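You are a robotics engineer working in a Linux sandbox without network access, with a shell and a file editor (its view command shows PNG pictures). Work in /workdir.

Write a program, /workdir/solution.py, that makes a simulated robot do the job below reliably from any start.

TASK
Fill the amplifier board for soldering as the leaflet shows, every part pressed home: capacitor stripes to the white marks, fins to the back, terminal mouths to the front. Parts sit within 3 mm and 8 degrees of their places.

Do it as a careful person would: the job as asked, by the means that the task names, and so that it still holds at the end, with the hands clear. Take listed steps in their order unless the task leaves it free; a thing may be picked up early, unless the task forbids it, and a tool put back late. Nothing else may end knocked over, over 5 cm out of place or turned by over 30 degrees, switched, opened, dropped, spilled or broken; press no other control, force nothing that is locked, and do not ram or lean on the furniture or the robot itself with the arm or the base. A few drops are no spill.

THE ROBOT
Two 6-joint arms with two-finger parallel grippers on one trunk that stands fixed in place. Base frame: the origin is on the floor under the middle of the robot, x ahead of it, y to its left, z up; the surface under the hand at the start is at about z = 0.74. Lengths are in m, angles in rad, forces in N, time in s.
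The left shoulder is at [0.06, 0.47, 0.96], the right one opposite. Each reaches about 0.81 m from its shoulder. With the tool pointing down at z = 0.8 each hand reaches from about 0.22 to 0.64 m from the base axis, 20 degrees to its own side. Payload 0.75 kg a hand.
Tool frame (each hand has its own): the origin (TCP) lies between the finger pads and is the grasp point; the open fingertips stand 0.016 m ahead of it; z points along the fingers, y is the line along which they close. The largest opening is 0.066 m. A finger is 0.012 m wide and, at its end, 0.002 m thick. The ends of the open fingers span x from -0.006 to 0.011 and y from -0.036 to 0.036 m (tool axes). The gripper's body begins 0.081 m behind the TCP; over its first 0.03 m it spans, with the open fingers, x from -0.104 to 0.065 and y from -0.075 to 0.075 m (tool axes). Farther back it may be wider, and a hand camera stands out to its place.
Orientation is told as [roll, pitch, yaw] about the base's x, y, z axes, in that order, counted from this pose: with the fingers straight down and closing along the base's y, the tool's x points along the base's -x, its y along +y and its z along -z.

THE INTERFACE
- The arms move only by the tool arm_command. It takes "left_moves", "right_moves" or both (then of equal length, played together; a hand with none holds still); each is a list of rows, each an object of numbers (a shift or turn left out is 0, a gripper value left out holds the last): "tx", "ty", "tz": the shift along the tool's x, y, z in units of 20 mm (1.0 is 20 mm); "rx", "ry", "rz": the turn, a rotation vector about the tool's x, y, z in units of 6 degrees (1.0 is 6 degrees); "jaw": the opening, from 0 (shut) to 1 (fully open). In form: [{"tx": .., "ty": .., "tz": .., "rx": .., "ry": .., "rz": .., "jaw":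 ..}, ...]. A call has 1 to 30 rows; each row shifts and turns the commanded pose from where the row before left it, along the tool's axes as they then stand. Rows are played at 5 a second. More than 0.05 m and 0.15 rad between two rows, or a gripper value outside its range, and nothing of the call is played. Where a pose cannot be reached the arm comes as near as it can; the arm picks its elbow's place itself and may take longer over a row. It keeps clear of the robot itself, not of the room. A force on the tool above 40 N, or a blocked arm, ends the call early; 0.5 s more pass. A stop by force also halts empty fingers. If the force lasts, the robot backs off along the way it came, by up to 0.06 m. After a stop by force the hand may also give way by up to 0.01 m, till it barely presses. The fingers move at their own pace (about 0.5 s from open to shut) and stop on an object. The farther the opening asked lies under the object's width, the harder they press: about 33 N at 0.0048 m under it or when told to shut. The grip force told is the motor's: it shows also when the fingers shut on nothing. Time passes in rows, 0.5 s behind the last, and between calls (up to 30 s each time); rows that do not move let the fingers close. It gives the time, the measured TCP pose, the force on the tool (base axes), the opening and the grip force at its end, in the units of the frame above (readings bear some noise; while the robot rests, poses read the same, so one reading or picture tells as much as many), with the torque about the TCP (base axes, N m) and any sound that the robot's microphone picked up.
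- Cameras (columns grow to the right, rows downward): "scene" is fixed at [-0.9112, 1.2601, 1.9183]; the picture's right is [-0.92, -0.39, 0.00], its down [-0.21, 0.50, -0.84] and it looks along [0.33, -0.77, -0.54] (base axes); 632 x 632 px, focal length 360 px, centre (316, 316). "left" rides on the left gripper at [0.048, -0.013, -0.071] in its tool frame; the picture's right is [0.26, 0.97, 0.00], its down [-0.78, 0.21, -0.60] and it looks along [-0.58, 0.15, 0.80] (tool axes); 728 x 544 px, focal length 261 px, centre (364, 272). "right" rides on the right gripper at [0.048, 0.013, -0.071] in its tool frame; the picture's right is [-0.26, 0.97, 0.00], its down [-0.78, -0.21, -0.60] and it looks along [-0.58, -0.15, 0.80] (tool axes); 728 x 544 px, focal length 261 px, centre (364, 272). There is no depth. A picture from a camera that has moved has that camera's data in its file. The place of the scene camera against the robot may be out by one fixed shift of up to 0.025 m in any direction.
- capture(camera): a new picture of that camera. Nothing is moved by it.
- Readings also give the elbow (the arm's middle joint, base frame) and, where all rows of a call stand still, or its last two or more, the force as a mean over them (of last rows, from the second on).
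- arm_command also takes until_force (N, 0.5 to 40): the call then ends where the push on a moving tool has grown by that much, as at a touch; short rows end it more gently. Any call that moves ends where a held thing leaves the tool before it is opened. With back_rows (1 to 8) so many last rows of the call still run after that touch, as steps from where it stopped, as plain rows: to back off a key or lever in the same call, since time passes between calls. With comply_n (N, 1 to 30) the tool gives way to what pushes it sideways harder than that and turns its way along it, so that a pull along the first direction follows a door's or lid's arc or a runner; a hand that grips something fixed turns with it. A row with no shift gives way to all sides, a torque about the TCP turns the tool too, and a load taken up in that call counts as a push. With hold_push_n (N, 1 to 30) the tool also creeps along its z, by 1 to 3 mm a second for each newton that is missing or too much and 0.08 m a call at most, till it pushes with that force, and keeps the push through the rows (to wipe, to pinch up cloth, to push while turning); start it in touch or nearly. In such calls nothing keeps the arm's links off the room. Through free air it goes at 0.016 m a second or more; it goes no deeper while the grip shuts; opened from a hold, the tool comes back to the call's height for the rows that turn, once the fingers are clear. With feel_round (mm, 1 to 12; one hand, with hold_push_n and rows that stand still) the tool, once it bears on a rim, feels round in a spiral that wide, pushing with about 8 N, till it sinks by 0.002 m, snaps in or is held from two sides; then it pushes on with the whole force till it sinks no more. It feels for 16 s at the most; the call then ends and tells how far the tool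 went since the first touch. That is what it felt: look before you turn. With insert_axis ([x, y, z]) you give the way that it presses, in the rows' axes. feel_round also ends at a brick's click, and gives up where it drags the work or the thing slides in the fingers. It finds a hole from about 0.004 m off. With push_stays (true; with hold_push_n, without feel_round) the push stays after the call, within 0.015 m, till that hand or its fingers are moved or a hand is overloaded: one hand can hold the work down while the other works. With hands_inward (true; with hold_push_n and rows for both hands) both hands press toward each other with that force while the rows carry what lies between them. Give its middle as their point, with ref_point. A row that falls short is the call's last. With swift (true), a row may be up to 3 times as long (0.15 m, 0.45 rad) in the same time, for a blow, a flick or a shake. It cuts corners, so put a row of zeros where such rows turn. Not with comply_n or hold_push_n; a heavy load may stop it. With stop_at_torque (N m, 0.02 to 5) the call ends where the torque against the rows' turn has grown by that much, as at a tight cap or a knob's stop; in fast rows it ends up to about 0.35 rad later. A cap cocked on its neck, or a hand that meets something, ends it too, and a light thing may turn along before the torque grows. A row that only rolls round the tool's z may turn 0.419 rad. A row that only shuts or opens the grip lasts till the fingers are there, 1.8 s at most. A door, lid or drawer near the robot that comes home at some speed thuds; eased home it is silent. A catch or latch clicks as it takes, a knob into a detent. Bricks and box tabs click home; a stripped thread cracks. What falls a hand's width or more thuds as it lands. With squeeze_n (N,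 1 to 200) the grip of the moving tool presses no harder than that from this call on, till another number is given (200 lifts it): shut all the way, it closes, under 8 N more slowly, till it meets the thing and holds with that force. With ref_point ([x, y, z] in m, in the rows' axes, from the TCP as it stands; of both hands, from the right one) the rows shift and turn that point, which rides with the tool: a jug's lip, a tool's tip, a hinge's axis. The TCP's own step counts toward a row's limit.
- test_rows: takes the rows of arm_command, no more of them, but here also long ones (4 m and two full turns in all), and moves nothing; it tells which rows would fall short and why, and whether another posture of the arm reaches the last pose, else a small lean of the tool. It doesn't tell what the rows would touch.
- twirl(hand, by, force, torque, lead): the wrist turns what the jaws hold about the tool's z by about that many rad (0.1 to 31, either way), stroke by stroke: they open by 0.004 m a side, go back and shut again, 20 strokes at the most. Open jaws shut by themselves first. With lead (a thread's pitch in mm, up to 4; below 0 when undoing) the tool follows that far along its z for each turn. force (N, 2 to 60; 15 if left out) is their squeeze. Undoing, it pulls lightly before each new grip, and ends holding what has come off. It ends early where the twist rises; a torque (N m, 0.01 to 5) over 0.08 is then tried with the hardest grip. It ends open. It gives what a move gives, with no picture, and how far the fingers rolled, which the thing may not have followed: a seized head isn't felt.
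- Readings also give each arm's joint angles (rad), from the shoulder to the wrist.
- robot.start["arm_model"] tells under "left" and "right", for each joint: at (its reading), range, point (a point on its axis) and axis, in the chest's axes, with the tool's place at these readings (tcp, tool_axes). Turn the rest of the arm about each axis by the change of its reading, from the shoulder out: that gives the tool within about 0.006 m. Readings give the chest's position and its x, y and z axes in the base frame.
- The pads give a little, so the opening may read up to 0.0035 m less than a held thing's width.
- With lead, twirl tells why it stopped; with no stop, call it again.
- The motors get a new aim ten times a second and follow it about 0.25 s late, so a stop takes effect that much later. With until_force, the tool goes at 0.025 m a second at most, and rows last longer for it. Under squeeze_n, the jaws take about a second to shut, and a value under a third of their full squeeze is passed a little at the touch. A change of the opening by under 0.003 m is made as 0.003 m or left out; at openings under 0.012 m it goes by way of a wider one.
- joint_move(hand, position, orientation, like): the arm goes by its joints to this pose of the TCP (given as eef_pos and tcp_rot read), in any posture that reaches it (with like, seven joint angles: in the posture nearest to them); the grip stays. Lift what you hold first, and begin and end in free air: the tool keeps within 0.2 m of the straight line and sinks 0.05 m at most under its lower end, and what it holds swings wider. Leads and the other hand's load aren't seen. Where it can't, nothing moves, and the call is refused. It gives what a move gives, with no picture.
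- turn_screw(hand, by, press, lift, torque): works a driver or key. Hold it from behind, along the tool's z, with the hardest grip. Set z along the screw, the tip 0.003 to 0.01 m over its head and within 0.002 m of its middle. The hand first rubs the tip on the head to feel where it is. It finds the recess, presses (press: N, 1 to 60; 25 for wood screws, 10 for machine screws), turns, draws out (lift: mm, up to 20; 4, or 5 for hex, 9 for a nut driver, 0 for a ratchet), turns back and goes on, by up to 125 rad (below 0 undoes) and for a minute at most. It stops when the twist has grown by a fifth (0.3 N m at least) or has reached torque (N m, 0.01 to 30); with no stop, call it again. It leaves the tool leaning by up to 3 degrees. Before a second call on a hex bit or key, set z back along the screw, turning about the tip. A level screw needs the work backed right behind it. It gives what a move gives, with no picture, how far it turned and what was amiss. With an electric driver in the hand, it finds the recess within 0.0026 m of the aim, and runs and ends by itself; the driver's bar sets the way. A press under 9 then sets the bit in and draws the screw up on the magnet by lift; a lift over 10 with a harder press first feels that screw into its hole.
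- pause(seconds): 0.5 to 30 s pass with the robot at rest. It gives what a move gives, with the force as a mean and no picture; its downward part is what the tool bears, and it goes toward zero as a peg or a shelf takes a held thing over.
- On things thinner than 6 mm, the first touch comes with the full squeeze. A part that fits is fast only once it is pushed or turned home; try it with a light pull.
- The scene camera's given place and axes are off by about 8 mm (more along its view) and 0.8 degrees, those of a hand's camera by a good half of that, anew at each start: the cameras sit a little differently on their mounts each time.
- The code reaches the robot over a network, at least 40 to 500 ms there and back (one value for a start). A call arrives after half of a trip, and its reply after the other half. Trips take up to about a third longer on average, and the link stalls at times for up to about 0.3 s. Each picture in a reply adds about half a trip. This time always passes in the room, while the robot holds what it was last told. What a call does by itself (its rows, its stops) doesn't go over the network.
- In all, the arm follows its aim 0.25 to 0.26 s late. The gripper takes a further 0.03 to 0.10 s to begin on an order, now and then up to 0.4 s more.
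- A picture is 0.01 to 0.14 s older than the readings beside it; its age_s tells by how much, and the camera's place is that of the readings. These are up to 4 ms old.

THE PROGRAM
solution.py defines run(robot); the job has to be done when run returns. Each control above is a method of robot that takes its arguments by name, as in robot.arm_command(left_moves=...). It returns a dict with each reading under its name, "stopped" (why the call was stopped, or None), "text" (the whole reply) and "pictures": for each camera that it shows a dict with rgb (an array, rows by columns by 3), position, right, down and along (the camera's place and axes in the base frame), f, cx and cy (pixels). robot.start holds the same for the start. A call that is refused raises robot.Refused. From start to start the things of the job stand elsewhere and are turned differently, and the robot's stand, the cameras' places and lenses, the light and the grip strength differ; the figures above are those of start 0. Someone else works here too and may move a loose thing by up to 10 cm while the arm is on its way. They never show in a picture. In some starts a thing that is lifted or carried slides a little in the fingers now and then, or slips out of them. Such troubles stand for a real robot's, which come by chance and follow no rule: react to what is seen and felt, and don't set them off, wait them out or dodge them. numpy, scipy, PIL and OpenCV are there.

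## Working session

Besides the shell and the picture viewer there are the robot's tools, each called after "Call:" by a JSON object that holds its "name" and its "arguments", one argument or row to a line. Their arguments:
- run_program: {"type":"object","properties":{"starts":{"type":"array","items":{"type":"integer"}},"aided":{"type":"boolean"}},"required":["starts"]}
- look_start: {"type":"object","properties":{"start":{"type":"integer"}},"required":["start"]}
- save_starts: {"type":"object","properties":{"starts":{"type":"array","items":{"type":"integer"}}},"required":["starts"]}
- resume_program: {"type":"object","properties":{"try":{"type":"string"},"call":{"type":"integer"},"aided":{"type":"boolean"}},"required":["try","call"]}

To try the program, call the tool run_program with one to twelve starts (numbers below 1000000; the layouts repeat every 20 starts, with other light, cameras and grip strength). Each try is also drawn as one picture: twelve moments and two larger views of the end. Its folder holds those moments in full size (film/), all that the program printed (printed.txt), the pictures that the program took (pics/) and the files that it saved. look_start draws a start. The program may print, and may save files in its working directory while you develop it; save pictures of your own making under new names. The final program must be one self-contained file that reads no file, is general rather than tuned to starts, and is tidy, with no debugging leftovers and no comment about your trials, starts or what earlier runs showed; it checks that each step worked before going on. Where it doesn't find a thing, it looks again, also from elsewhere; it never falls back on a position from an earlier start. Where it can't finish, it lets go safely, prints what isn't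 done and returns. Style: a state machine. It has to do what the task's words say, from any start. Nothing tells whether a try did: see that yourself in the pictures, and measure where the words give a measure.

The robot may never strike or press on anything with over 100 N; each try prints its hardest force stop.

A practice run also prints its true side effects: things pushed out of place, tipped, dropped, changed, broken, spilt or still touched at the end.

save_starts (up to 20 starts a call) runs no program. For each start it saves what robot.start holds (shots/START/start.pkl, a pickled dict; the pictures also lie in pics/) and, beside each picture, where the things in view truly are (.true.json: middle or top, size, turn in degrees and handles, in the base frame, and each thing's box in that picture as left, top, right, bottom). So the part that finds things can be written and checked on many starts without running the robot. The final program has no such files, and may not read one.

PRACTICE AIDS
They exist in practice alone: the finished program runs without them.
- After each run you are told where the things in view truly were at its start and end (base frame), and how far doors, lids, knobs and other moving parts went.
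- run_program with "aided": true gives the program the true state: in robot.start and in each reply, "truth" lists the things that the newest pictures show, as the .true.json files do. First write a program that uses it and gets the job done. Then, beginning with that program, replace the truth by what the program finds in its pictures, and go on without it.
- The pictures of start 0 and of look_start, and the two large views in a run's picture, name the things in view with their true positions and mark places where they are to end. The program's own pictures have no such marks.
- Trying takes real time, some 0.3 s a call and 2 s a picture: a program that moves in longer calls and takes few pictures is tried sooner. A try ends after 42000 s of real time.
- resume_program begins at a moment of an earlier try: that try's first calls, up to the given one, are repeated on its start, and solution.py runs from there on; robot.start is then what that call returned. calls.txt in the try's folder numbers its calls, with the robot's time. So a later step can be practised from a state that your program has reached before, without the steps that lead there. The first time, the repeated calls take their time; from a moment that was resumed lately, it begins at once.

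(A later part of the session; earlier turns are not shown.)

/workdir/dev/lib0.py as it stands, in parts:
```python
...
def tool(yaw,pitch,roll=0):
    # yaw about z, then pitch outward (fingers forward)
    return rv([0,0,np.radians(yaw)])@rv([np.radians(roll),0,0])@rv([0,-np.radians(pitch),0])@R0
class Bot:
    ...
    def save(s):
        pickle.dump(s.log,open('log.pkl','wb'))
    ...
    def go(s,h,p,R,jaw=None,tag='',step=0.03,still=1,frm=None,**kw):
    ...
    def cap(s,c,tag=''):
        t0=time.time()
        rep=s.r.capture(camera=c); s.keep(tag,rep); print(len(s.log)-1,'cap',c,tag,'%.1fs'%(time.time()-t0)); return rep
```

Call:
{"name": "run_program", "arguments": {
  "starts": [2],
  "aided": true
}}

```text
start 2: the program ran to its end; ended at 50 s after 45 calls; force stops 0; side effects: none; picture: runs/004_start2/film.png
truly, at the start (base frame, m): big capacitor middle [0.64, 0.21, 0.782], turned -90.0 degrees; big capacitor middle [0.64, 0.35, 0.782], turned 90.0 degrees; medium capacitor middle [0.565, 0.21, 0.777], turned -90.0 degrees; medium capacitor middle [0.64, -0.35, 0.777], turned -90.0 degrees; slim capacitor middle [0.49, 0.28, 0.773], turned 90.0 degrees; cement resistor middle [0.49, 0.21, 0.774], turned -90.0 degrees; cement resistor middle [0.565, 0.28, 0.774], turned -90.0 degrees; copper coil middle [0.565, 0.35, 0.772], turned -90.0 degrees; copper coil middle [0.565, -0.21, 0.772], turned -90.0 degrees; finned transistor middle [0.645, 0.28, 0.777], turned -90.0 degrees; finned transistor middle [0.645, -0.21, 0.777], turned -90.0 degrees; speaker relay middle [0.64, -0.28, 0.774], turned 90.0 degrees; bridge rectifier middle [0.49, 0.35, 0.772], turned -90.0 degrees; terminal block middle [0.49, -0.21, 0.771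], turned -90.0 degrees; terminal block middle [0.565, -0.28, 0.771], turned 90.0 degrees; cartridge fuse middle [0.459, -0.045, 0.764], turned -90.0 degrees
truly, at the end (base frame, m): big capacitor middle [0.64, 0.21, 0.782], turned -90.0 degrees; big capacitor middle [0.64, 0.35, 0.782], turned 90.0 degrees; medium capacitor middle [0.64, -0.35, 0.777], turned -90.0 degrees; slim capacitor middle [0.49, -0.35, 0.773], turned -90.0 degrees; cement resistor middle [0.49, -0.28, 0.774], turned -90.0 degrees; cement resistor middle [0.565, -0.35, 0.774], turned -90.0 degrees; finned transistor middle [0.645, 0.28, 0.777], turned -90.0 degrees; finned transistor middle [0.645, -0.21, 0.777], turned -90.0 degrees; speaker relay middle [0.64, -0.28, 0.774], turned 90.0 degrees; terminal block middle [0.565, -0.28, 0.771], turned 90.0 degrees; cartridge fuse middle [0.459, -0.045, 0.764], turned -90.0 degrees; bare amplifier board middle [0.575, 0.0, 0.779], turned -90.0 degrees; blue job board middle [0.565, 0.0, 0.752], turned -90.0 degrees
8  0.98] err [  0.2   0.8 -13.2] [-0.36  1.07  0.04] F [6.7, 5.4, 0.6] gap 0.066 0.2 None [] 1.3s
15 cap right  0.7s
16  right t 18.2 cmd [ 0.68 -0.08  0.98] err [-0.8  3.4 -7.4] [-0.25  1.    0.33] F [0.7, 1.5, 0.8] gap 0.066 0.0 None [] 1.2s
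17 cap right  0.5s
18  right t 19.9 cmd [ 0.7  -0.08  0.92] err [ 0.   4.5 28.8] [ 1.69 -1.42  0.33] F [-1.9, -1.2, 4.2] gap 0.066 0.1 None [] 1.2s
19 cap right  0.6s
20  right t 21.6 cmd [ 0.7  -0.08  0.86] err [ 2.8  5.4 34.3] [ 1.74 -1.76  0.22] F [-4.0, -5.7, 5.1] gap 0.066 0.1 None [] 1.2s
21 cap right  0.7s
22  right t 23.5 cmd [ 0.62 -0.1   0.95] err [  1.8  -1.3 -14.2] [-0.09  1.   -0.12] F [5.0, 4.2, -0.4] gap 0.066 0.1 None [] 1.4s
23 away right t 26.7 cmd [ 0.4  -0.35  0.98] err [ 2.5  2.2 -3.3] [ 0.4   0.34 -0.23] F [3.6, 1.3, 0.7] gap 0.066 0.0 None [] 2.4s
24  left t 28.6 cmd [0.42 0.28 0.86] err [-0.1  1.3 -0.9] [-0.34  0.23 -0.29] F [-2.8, 1.1, 0.6] gap 0.066 0.0 None [] 1.6s
25 cap left  0.6s
26  left t 30.3 cmd [0.5  0.28 0.86] err [-2.3 -2.2 -1.4] [-0.4   0.17 -0.11] F [-4.4, 1.5, 0.5] gap 0.066 0.2 None [] 1.2s
27 cap left  0.6s
28  left t 32.0 cmd [0.58 0.28 0.86] err [-1.6 -3.2 -2.9] [-0.4  0.4  0. ] F [-6.1, 2.1, -0.2] gap 0.066 0.1 None [] 1.2s
29 cap left  0.7s
30  left t 34.5 cmd [0.55 0.1  0.86] err [-3.2 -0.6  1.4] [ 0.3   0.5  -0.36] F [-4.7, 4.0, 0.6] gap 0.066 0.1 None [] 1.8s
31 cap left  0.6s
32  left t 36.4 cmd [0.58 0.   0.86] err [ 1.1  2.1 -0.1] [0.37 0.36 0.46] F [-4.8, 5.1, 0.7] gap 0.066 0.2 None [] 1.5s
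33 cap left  0.7s
34  left t 38.3 cmd [0.64 0.05 0.88] err [-2.5 -3.8 -3.3] [ 0.27  0.66 -0.62] F [-4.4, 3.7, -0.1] gap 0.0 26.0 None [] 1.5s
35 cap left  0.8s
36  left t 40.1 cmd [0.62 0.08 0.98] err [ -0.9  -3.  -17.6] [ 0.84  1.38 -0.21] F [5.7, -5.0, -0.8] gap 0.0657 0.1 None [] 1.3s
37 cap left  0.6s
38  left t 41.8 cmd [0.68 0.08 0.98] err [ 0.2 -1.8 -2.7] [-0.29  0.68  0.16] F [-5.5, 4.4, -0.7] gap 0.0657 0.1 None [] 1.2s
39 cap left  0.6s
40  left t 43.1 cmd [0.7  0.08 0.92] err [-0.9 -1.6 23. ] [-1.19 -0.62  0.02] F [-5.8, 5.1, 2.8] gap 0.0657 0.1 None [] 0.9s
41 cap left  0.5s
42  left t 44.8 cmd [0.7  0.08 0.86] err [-1.1 -0.8  6.2] [-0.34  0.17  0.09] F [0.7, -0.6, 1.2] gap 0.0657 0.1 None [] 1.2s
43 cap left  0.8s
44  left t 46.7 cmd [0.62 0.1  0.95] err [  1.4   0.6 -12.9] [0.54 0.92 0.39] F [5.7, -4.9, -1.0] gap 0.0657 0.0 None [] 1.5s
45 away left t 49.9 cmd [0.4  0.35 0.98] err [ 0.  -1.6 -0.3] [-0.29  0.29  0.  ] F [3.5, -1.5, 0.7] gap 0.0657 0.0 None [] 2.6s
```

```bash
cd /workdir/dev; cat > mont.py <<'E'
import sys
from PIL import Image, ImageDraw
def mont(files,out,cols=2,rot=True,scale=1.0,crop=None):
    ims=[]
    for f in files:
        im=Image.open(f).convert('RGB')
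        if crop: im=im.crop(crop)
        if rot: im=im.rotate(180)
        if scale!=1: im=im.resize((int(im.width*scale),int(im.height*scale)),Image.LANCZOS)
        ImageDraw.Draw(im).text((4,4),f.split('/')[-1],fill=(255,255,0))
        ims.append(im)
    w=max(i.width for i in ims);h=max(i.height for i in ims)
    W=Image.new('RGB',(w*cols,h*((len(ims)+cols-1)//cols)))
    for i,im in enumerate(ims): W.paste(im,((i%cols)*w,(i//cols)*h))
    W.save(out)
if __name__=='__main__':
    import glob
    run=glob.glob('/workdir/runs/%s*'%sys.argv[1])[0]
    fs=[glob.glob(run+'/pics/%03d_*.png'%int(a))[0] for a in sys.argv[2].split(',')]
    kw=eval('dict(%s)'%(sys.argv[3] if len(sys.argv)>3 else ''))
    mont(fs,kw.pop('out','/tmp/m.png'),**kw)
E
python3 mont.py 004 3,5,7,9,11,13; python3 mont.py 004 25,27,29,31,33,35 "out='/tmp/m2.png'"
```

```text
Traceback (most recent call last):
  File "/workdir/dev/mont.py", line 19, in <module>
    fs=[glob.glob(run+'/pics/%03d_*.png'%int(a))[0] for a in sys.argv[2].split(',')]
        ~~~~~~~~~~~~~~~~~~~~~~~~~~~~~~~~~~~~~~~~^^^
IndexError: list index out of range
Traceback (most recent call last):
  File "/workdir/dev/mont.py", line 19, in <module>
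    fs=[glob.glob(run+'/pics/%03d_*.png'%int(a))[0] for a in sys.argv[2].split(',')]
        ~~~~~~~~~~~~~~~~~~~~~~~~~~~~~~~~~~~~~~~~^^^
IndexError: list index out of range
```

View /tmp/m.png

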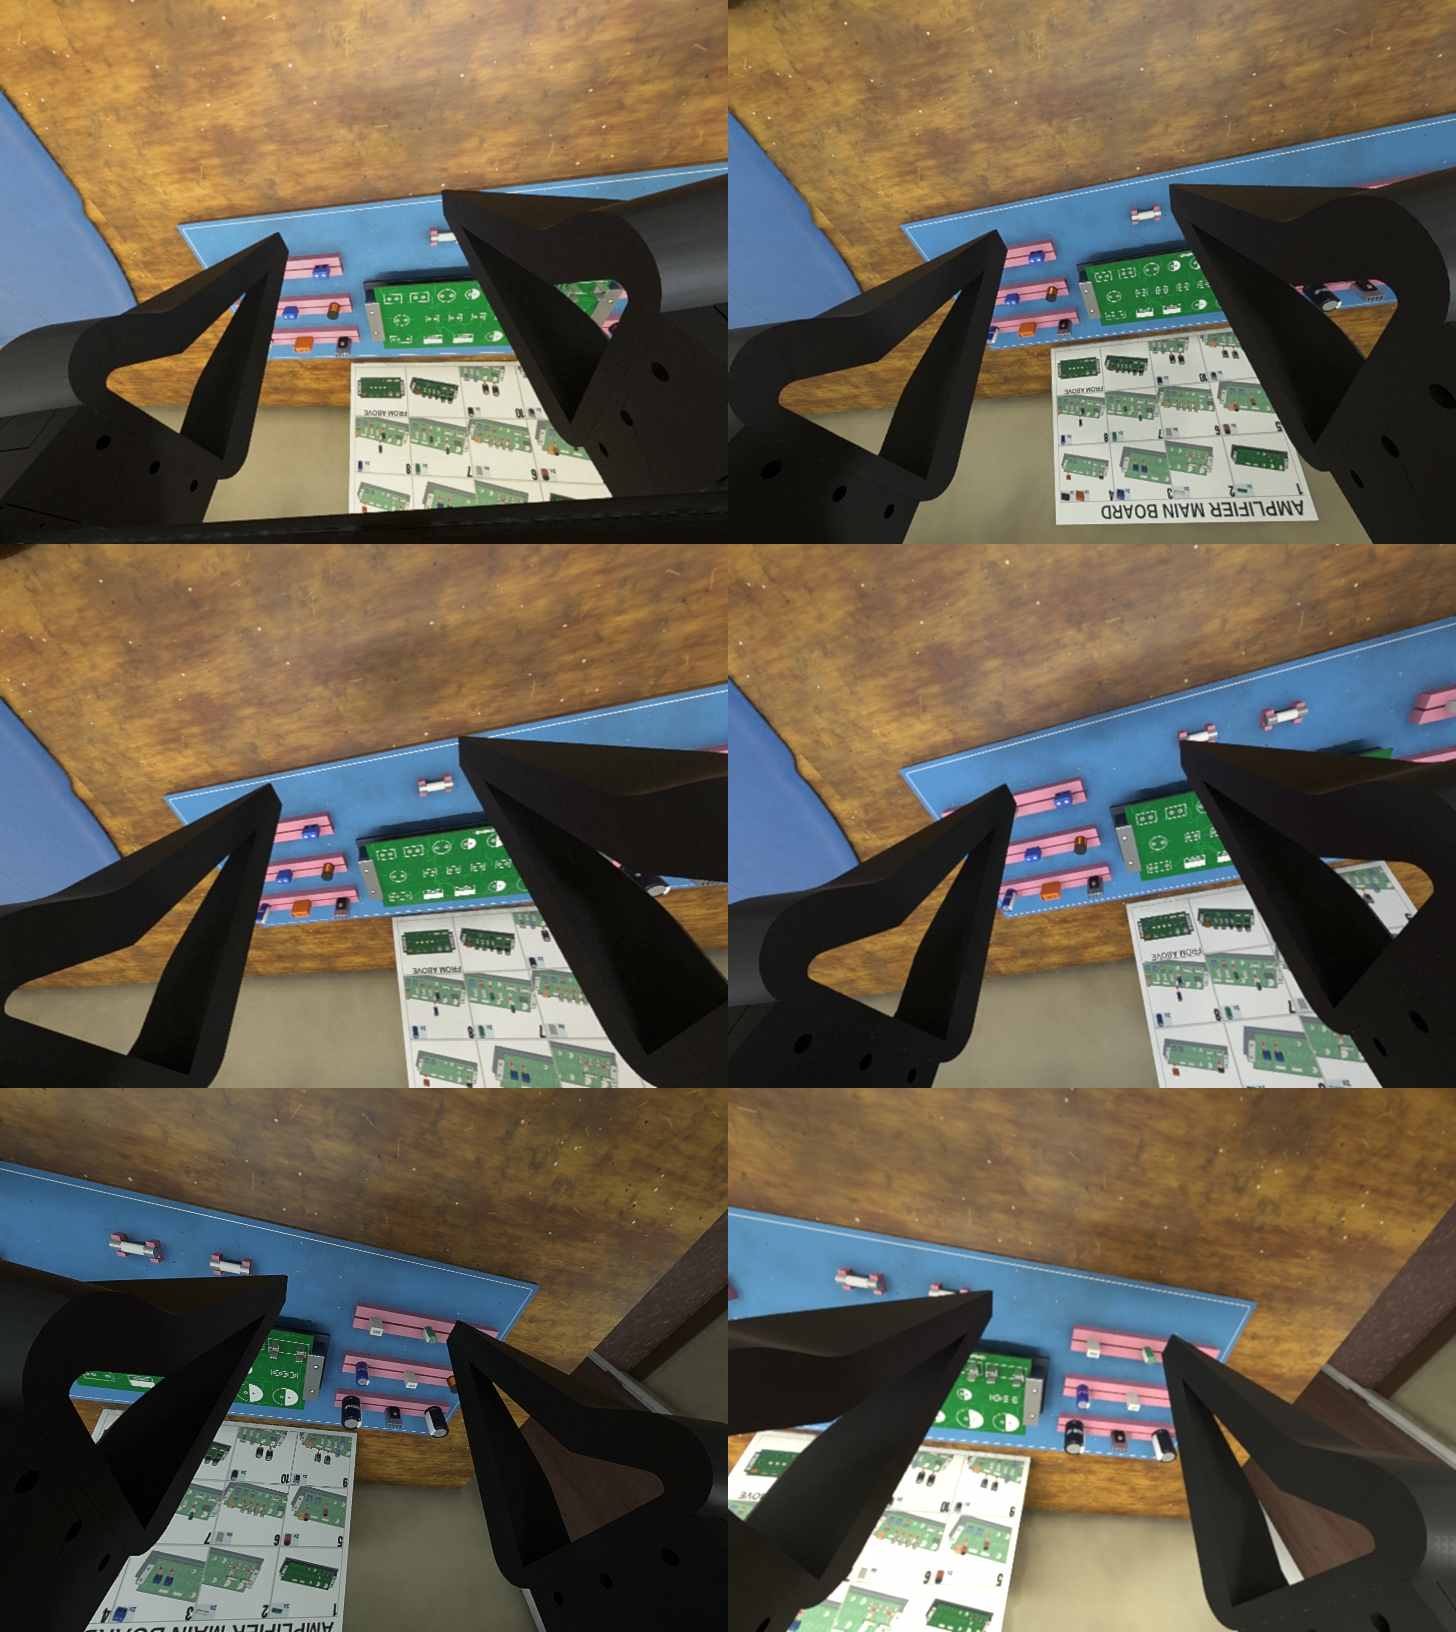

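View /tmp/m2.png

```text
The path /tmp/m2.png does not exist. Please provide a valid path.
```

```bash
cd /workdir/dev; ls ../runs/004_start2/pics | grep png | tr '\n' ' '
```

```text
000_left.png 000_right.png 000_scene.png 003_right.png 006_right.png 008_right.png 011_right.png 013_right.png 015_right.png 018_right.png 020_right.png 022_right.png 025_right.png 030_left.png 032_left.png 035_left.png 037_left.png 039_left.png 042_left.png 044_left.png 046_left.png 048_left.png 051_left.png 
```

```bash
cd /workdir/dev; cat > mont.py <<'E'
import sys,glob,pickle,numpy as np
from PIL import Image, ImageDraw
def loadlog(r):
    return pickle.load(open(glob.glob('/workdir/runs/%s*'%r)[0]+'/log.pkl','rb'))
def mont(items,out='/tmp/m.png',cols=2,rot=True,scale=1.0,crop=None):
    ims=[]
    for name,a in items:
        im=Image.fromarray(np.ascontiguousarray(a))
        if crop: im=im.crop(crop)
        if rot: im=im.rotate(180)
        if scale!=1: im=im.resize((int(im.width*scale),int(im.height*scale)),Image.LANCZOS)
        ImageDraw.Draw(im).text((4,4),str(name),fill=(255,255,0))
        ims.append(im.convert('RGB'))
    w=max(i.width for i in ims);h=max(i.height for i in ims)
    W=Image.new('RGB',(w*cols,h*((len(ims)+cols-1)//cols)))
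    for i,im in enumerate(ims): W.paste(im,((i%cols)*w,(i//cols)*h))
    W.save(out)
if __name__=='__main__':
    L=loadlog(sys.argv[1])
    it=[(f"{a} {L[int(a)]['tag']}",list(L[int(a)]['pictures'].values())[0]['rgb']) for a in sys.argv[2].split(',')]
    kw=eval('dict(%s)'%(sys.argv[3] if len(sys.argv)>3 else ''))
    mont(it,**kw)
E
python3 mont.py 004 3,5,7,9,11,13; python3 mont.py 004 25,27,29,31,33,35 "out='/tmp/m2.png'"
```

```text
(no output)
```

View /tmp/m.png

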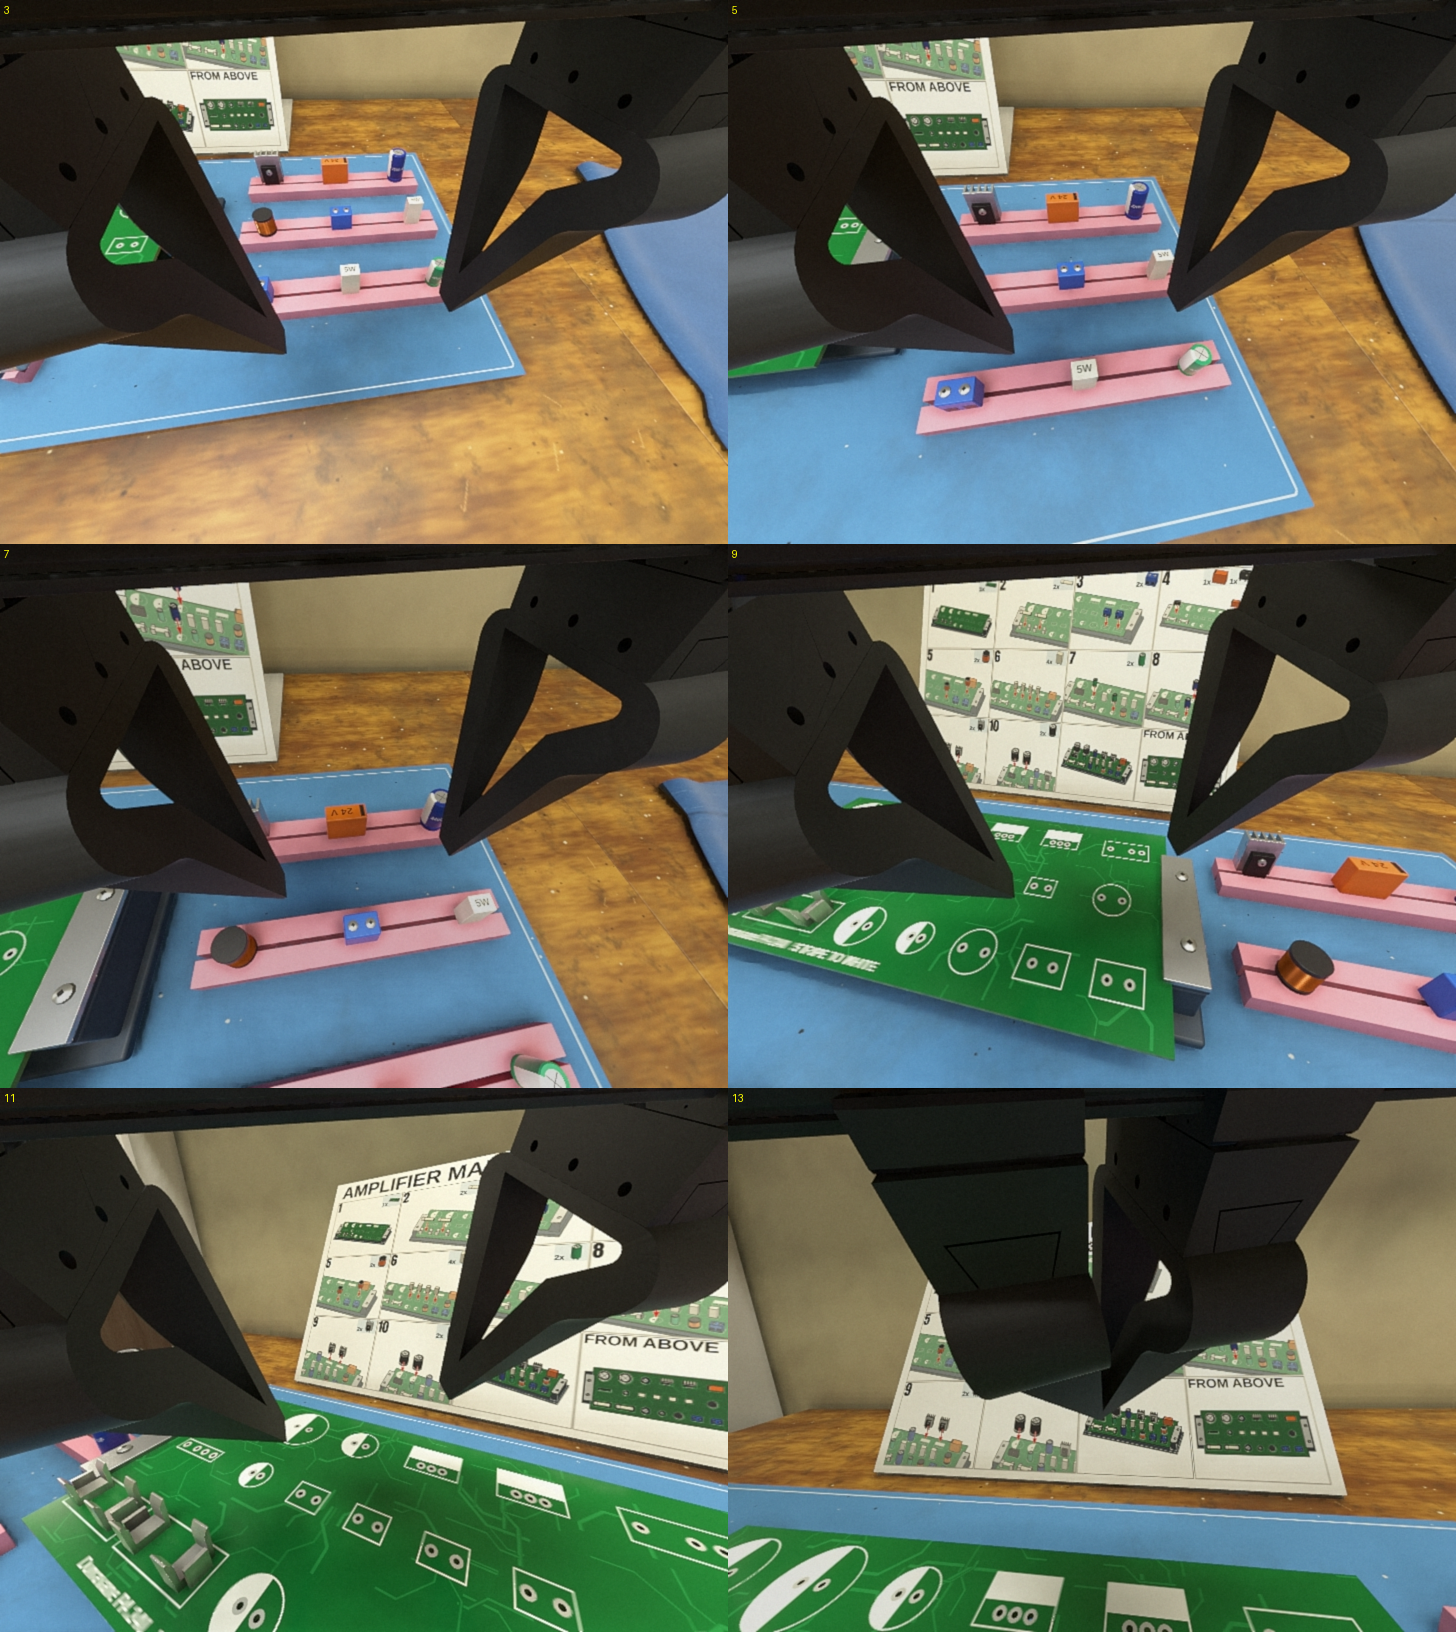

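View /tmp/m2.png

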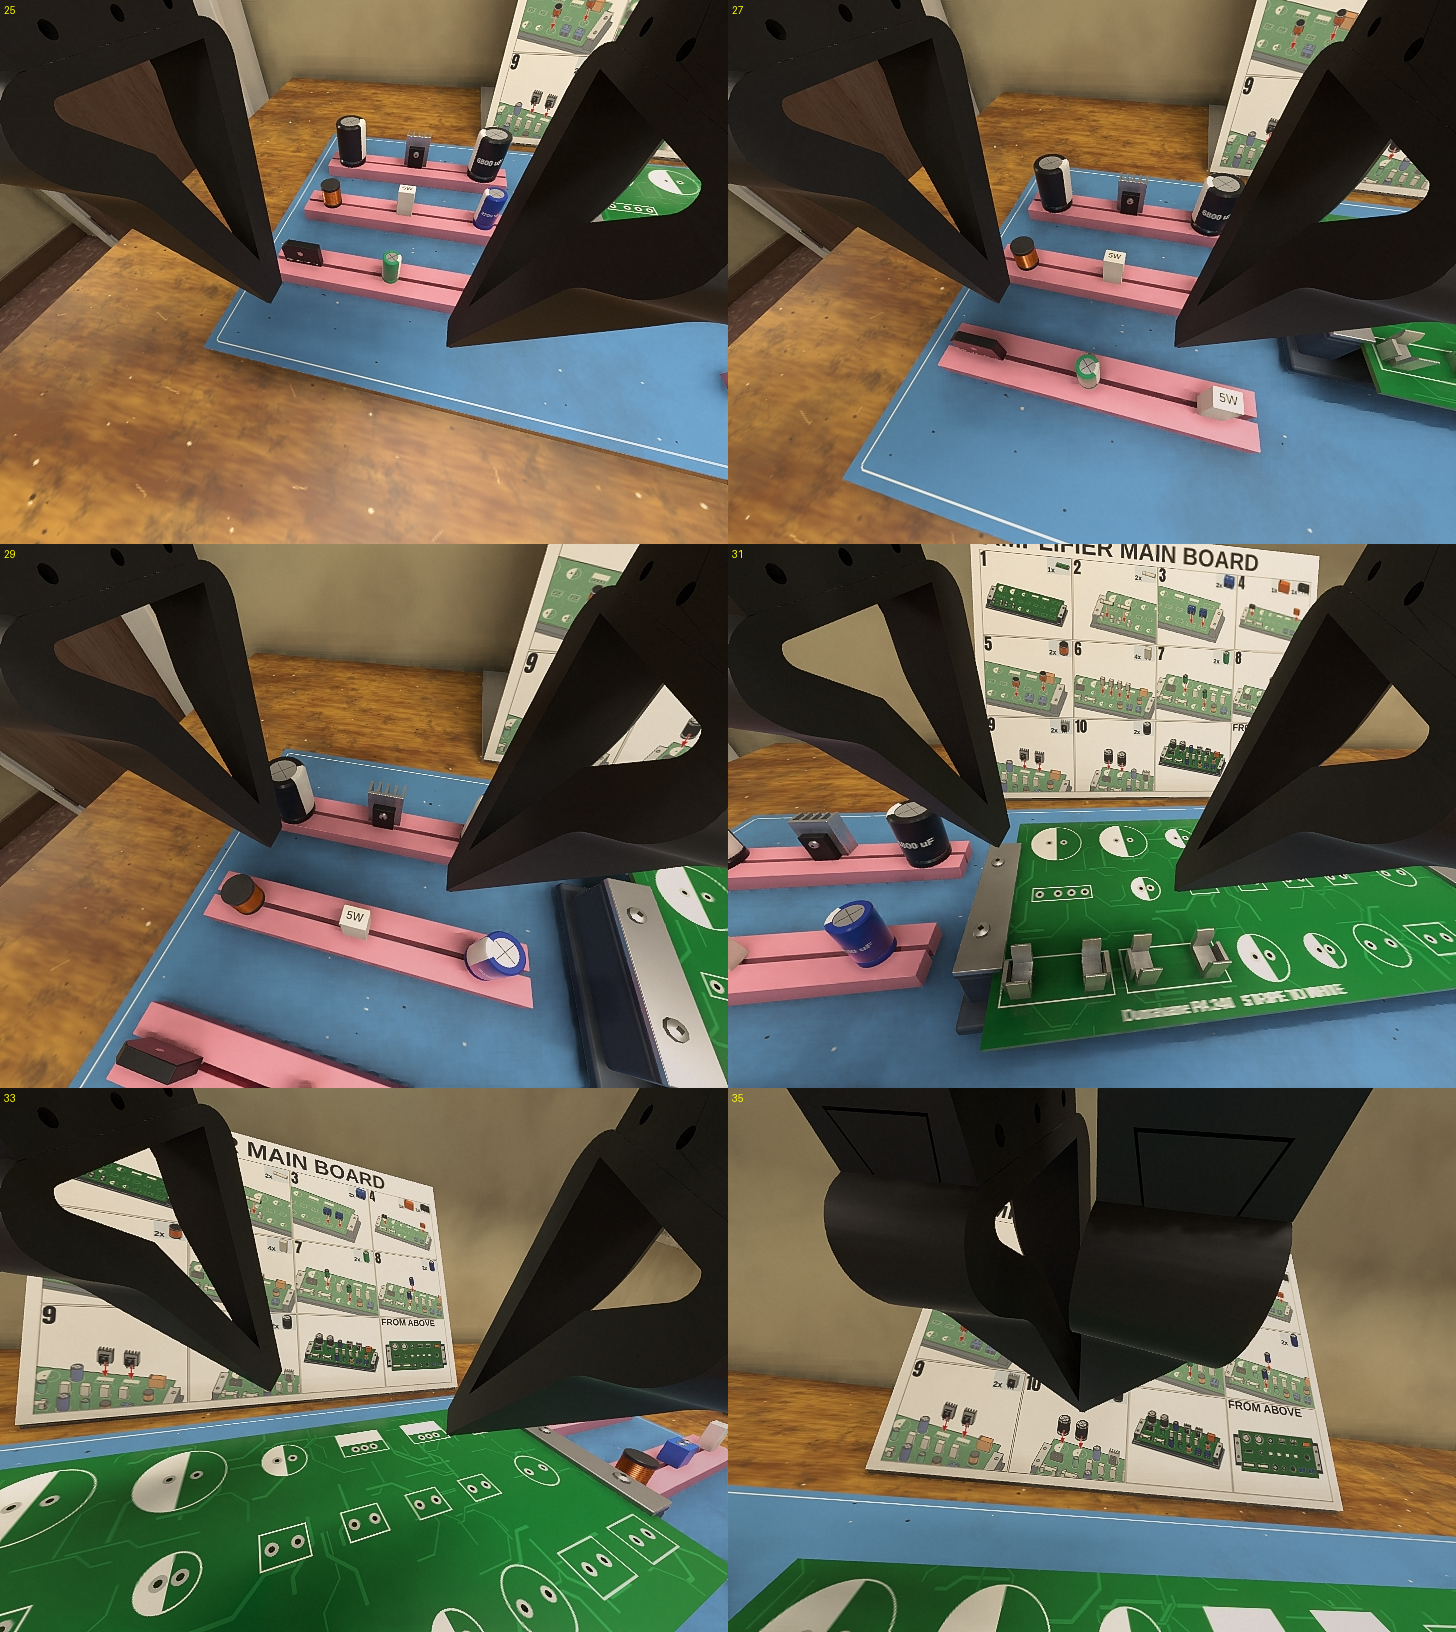

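```bash
cd /workdir/dev; python3 mont.py 004 15,17,19,21,37,39,41,43
```

```text
(no output)
```

View /tmp/m.png

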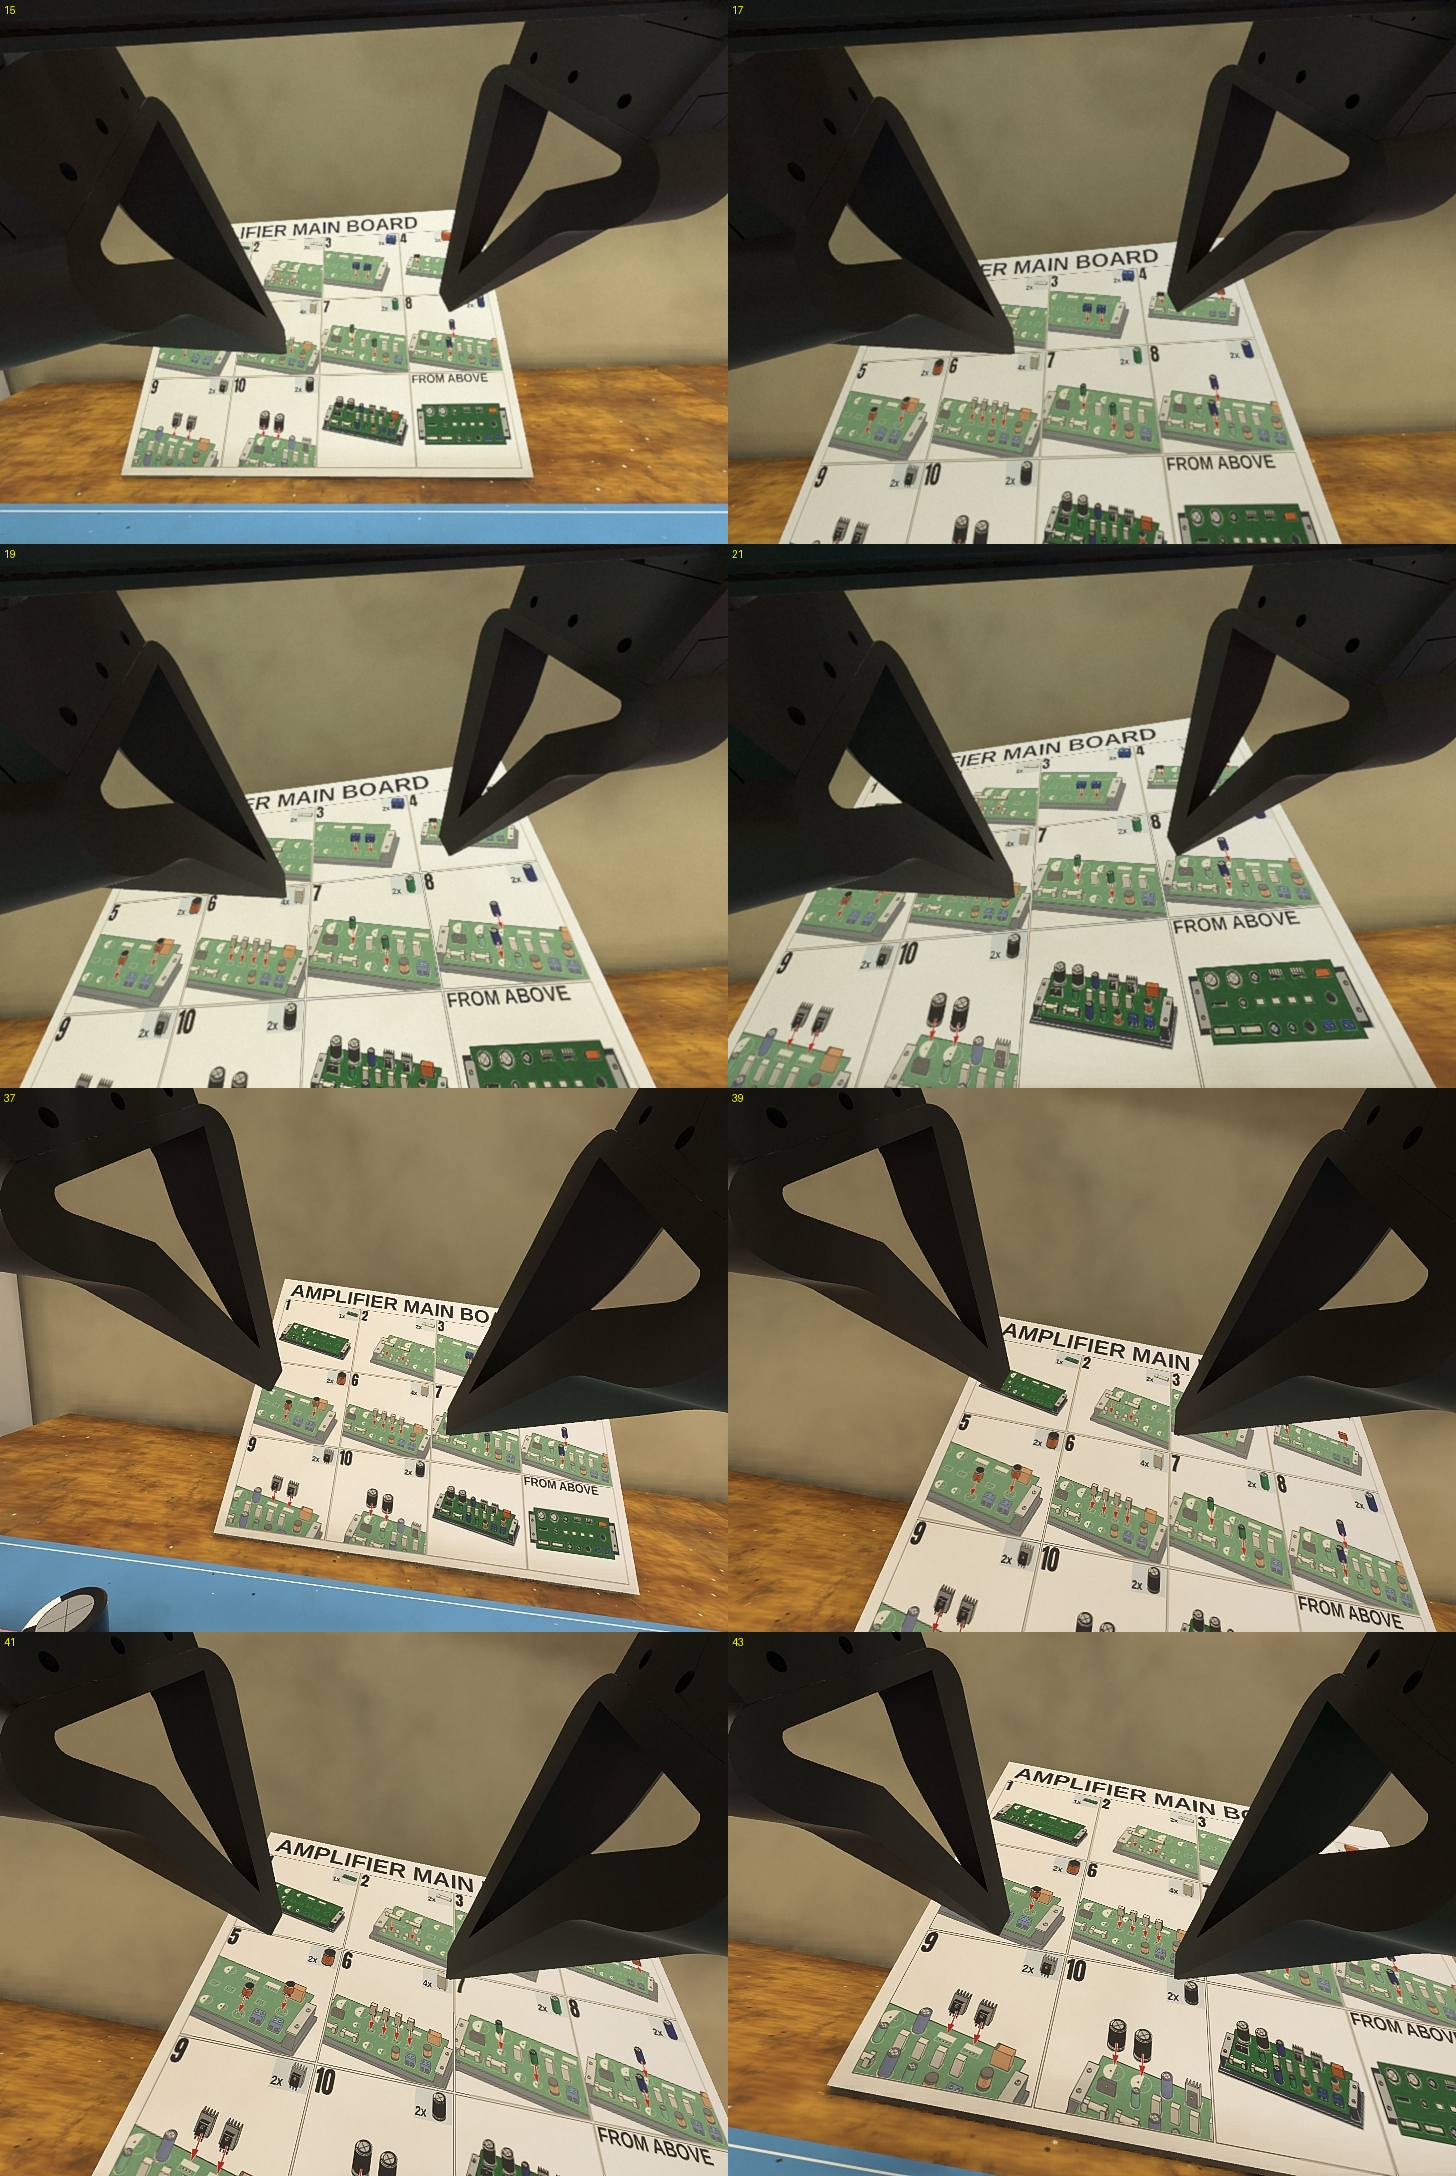

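```bash
cd /workdir/dev; cat > kin.py <<'E'
import numpy as np
from scipy.spatial.transform import Rotation as Ro
np.set_printoptions(precision=4,suppress=True,linewidth=200)
R0=np.diag([-1.,1,-1])
def Rrpy(r): return Ro.from_euler('xyz',r).as_matrix()@R0
def rv(v): return Ro.from_rotvec(v).as_matrix()
def lg(R): return Ro.from_matrix(R).as_rotvec()
IDX=[0,1,3,4,5,6]
class Kin:
    def __init__(s,start,h):
        m=start['arm_model'][h]; c=np.array(start['chest position'])
        s.q0=np.array(m['at'])[IDX]; s.pt=np.array(m['point'])[IDX]+c; s.ax=np.array(m['axis'])[IDX]
        s.ax/=np.linalg.norm(s.ax,axis=1)[:,None]
        s.tcp=np.array(m['tcp'])+c; s.R=Ro.from_matrix(np.array(m['tool_axes']).T).as_matrix()
    def fk(s,q,jac=False):
        R=np.eye(3);t=np.zeros(3);A=[];P=[]
        for i in range(6):
            A.append(R@s.ax[i]);P.append(R@s.pt[i]+t)
            Ri=rv(s.ax[i]*(q[i]-s.q0[i])); t=R@(s.pt[i]-Ri@s.pt[i])+t; R=R@Ri
        p=R@s.tcp+t
        if jac:
            J=np.array([np.r_[np.cross(a,p-b),a] for a,b in zip(A,P)]).T
            return p,R@s.R,J
        return p,R@s.R
    def ik(s,p,R,q):
        q=np.array(q,float)
        for i in range(30):
            pp,RR,J=s.fk(q,True); e=np.r_[p-pp,lg(R@RR.T)]
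            if np.abs(e).max()<1e-7: break
            d=np.linalg.solve(J.T@J+1e-6*np.eye(6),J.T@e); q+=d*min(1,0.3/np.abs(d).max())
        return q
E
cat > /tmp/a.py <<'E'
import sys; sys.path.insert(0,'/workdir/dev')
from kin import *; from mont import loadlog
L=loadlog('004'); K={h:Kin(L[0],h) for h in ('left','right')}
for i,d in enumerate(L):
    if 't' not in d: continue
    h='right' if 1<i<24 else 'left'
    q=np.array(d[h+'_joint angles'])[IDX]; p,R=K[h].fk(q)
    pm=np.array(d[h+'_eef_pos']);Rm=Rrpy(d[h+'_tcp_rot'])
    qc=K[h].ik(*d['cmd'][h],q)
    print(i,h[0],q,'fkerr',((pm-p)*1e3).round(1),'q-qc',((q-qc)*1e3).round(1))
print(L[18]['text'])
E
python3 /tmp/a.py
```

```text
0 l [0.888 0.199 1.4   0.    1.566 0.883] fkerr [ 0.5 -0.1  0.4] q-qc [ 1.4 -0.1  1.4 -1.3  0.3  0.2]
1 l [0.344 0.052 1.817 0.009 1.278 0.339] fkerr [ 0.4  0.5 -0. ] q-qc [ 5.2  4.7 -0.8  8.7  0.8  0.9]
2 r [0.49  0.333 1.799 0.009 0.995 0.489] fkerr [ 0.2  0.3 -0.7] q-qc [ 4.3 -5.3 -9.8  8.6 -0.2  4.5]
4 r [0.407 0.541 1.47  0.009 1.134 0.405] fkerr [-0.2  0.   0.3] q-qc [-0.8 -6.4 15.3  8.7 -6.2 -1.7]
6 r [0.353 0.817 0.969 0.009 1.361 0.353] fkerr [ 0.3 -0.4  0.1] q-qc [ 2.5 -4.2 14.4  8.8 -5.6  3.5]
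8 r [ 0.682  0.81   1.016 -0.126  0.998  0.38 ] fkerr [-0.3  0.6  0.6] q-qc [-1.4 -3.3  5.3  8.2  6.6 -8.4]
10 r [ 0.757  1.063  0.607 -0.106  0.88   0.197] fkerr [ 0.2 -0.3 -0.2] q-qc [ -2.2  15.  -31.2   6.6  26.2   2. ]
12 r [ 0.716  1.063  0.639 -0.443  0.782  0.656] fkerr [ 0.7 -0.5  0.2] q-qc [  3.1  21.  -18.9  18.1  17.4 -17.6]
14 r [ 0.714  0.824  0.778 -0.469  0.906  0.707] fkerr [ 0.3 -0.1  0. ] q-qc [-1.1 18.   1.8  9.7 -3.9 -2.1]
16 r [ 0.67   1.031  0.449 -0.529  0.853  0.668] fkerr [ 0.4  0.2 -0.3] q-qc [  2.5  23.3 -31.1  20.9  17.9 -20.5]
18 r [ 0.649  1.199  0.222 -0.51   0.848  0.644] fkerr [-0.   0.9  0. ] q-qc [  2.1   3.4 -86.   29.7  37.1 -31.7]
20 r [ 0.649  1.189  0.426 -0.621  0.681  0.798] fkerr [0.4 0.1 0. ] q-qc [  2.1 -29.1 -37.3  28.7  17.7 -25.8]
22 r [ 0.681  0.773  0.977 -0.511  0.759  0.768] fkerr [ 0.1  0.2 -0.1] q-qc [-6.4 20.7  1.  11.2 -9.5 -2.5]
23 r [0.339 0.052 1.789 0.009 1.304 0.337] fkerr [ 0.3 -0.2  0. ] q-qc [-0.5 13.6 -5.5  8.8 -5.4 -1.5]
24 l [0.48  0.337 1.813 0.009 0.991 0.471] fkerr [ 0.1  0.5 -0.3] q-qc [ -5.1  -1.1   4.2   8.5  -4.3 -13.2]
26 l [0.41  0.546 1.463 0.009 1.136 0.405] fkerr [ 0.4 -0.2  0.2] q-qc [ 2.8 -1.2  8.1  8.6 -4.2 -1.4]
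28 l [0.353 0.826 0.958 0.009 1.365 0.351] fkerr [ 0.5 -0.4  0.8] q-qc [ 3.   5.3  2.6  8.7 -1.3  1.7]
30 l [ 0.686  0.808  1.014 -0.131  1.004  0.382] fkerr [ 0.2 -0.5  0.2] q-qc [ 3.1 -4.6  2.2  3.1 13.1 -6.3]
32 l [ 0.757  1.052  0.625 -0.113  0.871  0.199] fkerr [ 0.3  0.6 -0.7] q-qc [ -1.8   5.5 -16.   -0.6  18.6   4. ]
34 l [ 0.717  1.054  0.637 -0.443  0.78   0.653] fkerr [-0.1  0.  -0.7] q-qc [  4.5  13.3 -23.4  18.4  16.6 -21.2]
36 l [ 0.717  0.838  0.764 -0.471  0.916  0.703] fkerr [-0.6 -0.3  0.3] q-qc [  2.3  33.  -14.    7.7   7.   -6.4]
38 l [ 0.667  1.028  0.445 -0.531  0.853  0.677] fkerr [-0.2 -0.2  0.3] q-qc [ -0.1  22.5 -39.3  19.5  19.8 -12.8]
40 l [ 0.648  1.178  0.274 -0.518  0.838  0.66 ] fkerr [ 0.1  0.1 -0.1] q-qc [  1.5 -12.  -45.1  24.1  32.  -19.5]
42 l [ 0.648  1.203  0.471 -0.639  0.668  0.82 ] fkerr [ 0.   0.5 -0.3] q-qc [  1.5 -12.8   3.3  12.1   6.6  -5.8]
44 l [ 0.686  0.777  0.965 -0.518  0.773  0.771] fkerr [ 0.3  0.8 -0.2] q-qc [ -1.   25.4 -12.1   4.1   5.1   0.3]
45 l [0.339 0.042 1.791 0.009 1.312 0.337] fkerr [0.1 0.2 0. ] q-qc [ 0.2  3.7 -3.4  8.7  2.4 -1.1]
t: 19.9
left_eef_pos: [0.3993, 0.3472, 0.9685]
left_tcp_rot: [-0.007, 0.007, -0.002]
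left_ft_force: [3.1, -1.7, -0.4]
left_mean force: [2.47, -1.29, 0.4]
left_moment: [0.02, 0.02, 0.02]
left_finger_gap: 0.066
left_finger_force: 0.0
left_joint angles: [0.342, 0.052, 0.0, 1.817, 0.009, 1.278, 0.337]
left_elbow: [0.131, 0.4448, 1.2562]
right_eef_pos: [0.7, -0.0755, 0.9488]
right_tcp_rot: [0.045, -0.989, 0.143]
right_ft_force: [-1.9, -1.2, 4.2]
right_mean force: [-4.12, -3.55, 3.62]
right_moment: [-0.02, 0.03, -0.02]
right_finger_gap: 0.066
right_finger_force: 0.1
right_joint angles: [0.649, 1.199, 0.0, 0.222, -0.51, 0.848, 0.644]
right_elbow: [0.3, -0.288, 1.0131]
right joints allow a turn about the tool's z of: [2.269, -3.665]
chest position: [-0.0001, -0.0001, 0.96]
chest axes: [[1.0, 0.0, 0.0], [0.0, 1.0, 0.0], [0.0, 0.0, 1.0]]
```

```bash
cd /workdir/dev; cat > e2.py <<'E'
def run(robot):
    b=Bot(robot)
    def v(h,p,R,jaw=None,tag=''):
        b.go(h,p,R,jaw=jaw,still=2); b.cap(h,tag)
    b.go('left',[0.42,0.25,1.0],tool(0,0))
    b.go('right',[0.42,-0.25,1.0],tool(0,0))
    b.go('right',[0.42,-0.17,1.0],tool(90,54))
    b.go('left',[0.44,0.0,0.93],tool(0,0)); b.cap('right','hand')
    b.go('left',[0.44,0.02,0.93],tool(-90,0),still=2); b.cap('right','hand')
    b.go('left',[0.44,0.02,0.93],tool(90,0),still=2); b.cap('right','hand')
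    b.go('left',[0.44,-0.06,0.955],tool(0,0),jaw=0.3,still=3); b.cap('right','hand')
    b.go('left',[0.44,-0.06,0.955],tool(-90,0),still=3); b.cap('right','hand')
    b.go('left',[0.42,0.3,1.0],tool(0,0),jaw=1.)
    b.go('right',[0.42,-0.3,1.0],tool(0,0))
    for h,s in (('right',-1),('left',1)):
        for p,y,t,j in [([0.58,0.18,0.9],0,5,1),([0.60,0.14,0.9],20,15,1),([0.56,0.1,0.92],30,10,1),([0.6,0.08,0.9],35,25,1),([0.62,0.04,0.92],35,35,1),([0.58,0.0,0.9],40,33,1),
                    ([0.52,0.0,0.9],40,18,1),([0.48,0.02,0.88],0,5,1),([0.50,0.1,0.86],0,0,1),([0.52,0.1,0.86],90,0,1),([0.57,0.16,0.87],90,0,1),
                    ([0.50,0.25,0.9],0,0,1),([0.52,0.28,0.84],0,0,1),([0.595,0.28,0.84],0,0,1),([0.66,0.28,0.85],0,12,1),([0.66,0.35,0.85],0,10,1),([0.58,0.35,0.84],0,0,1),([0.51,0.35,0.84],0,0,1),([0.51,0.21,0.84],0,0,1),([0.58,0.21,0.84],0,0,1),([0.66,0.21,0.86],10,20,1),
                    ([0.55,0.28,0.87],90,0,1),([0.55,0.28,0.87],-90,0,1),([0.45,0.25,0.87],0,0,1),([0.46,0.05,0.84],0,0,1)]:
            v(h,[p[0],s*p[1],p[2]],tool(-s*y,t),j)
        b.go(h,[0.40,s*0.35,0.98],tool(0,0),tag='away'); 
    b.save()
E
cat lib0.py e2.py > ../solution.py
```

```text
(no output)
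```

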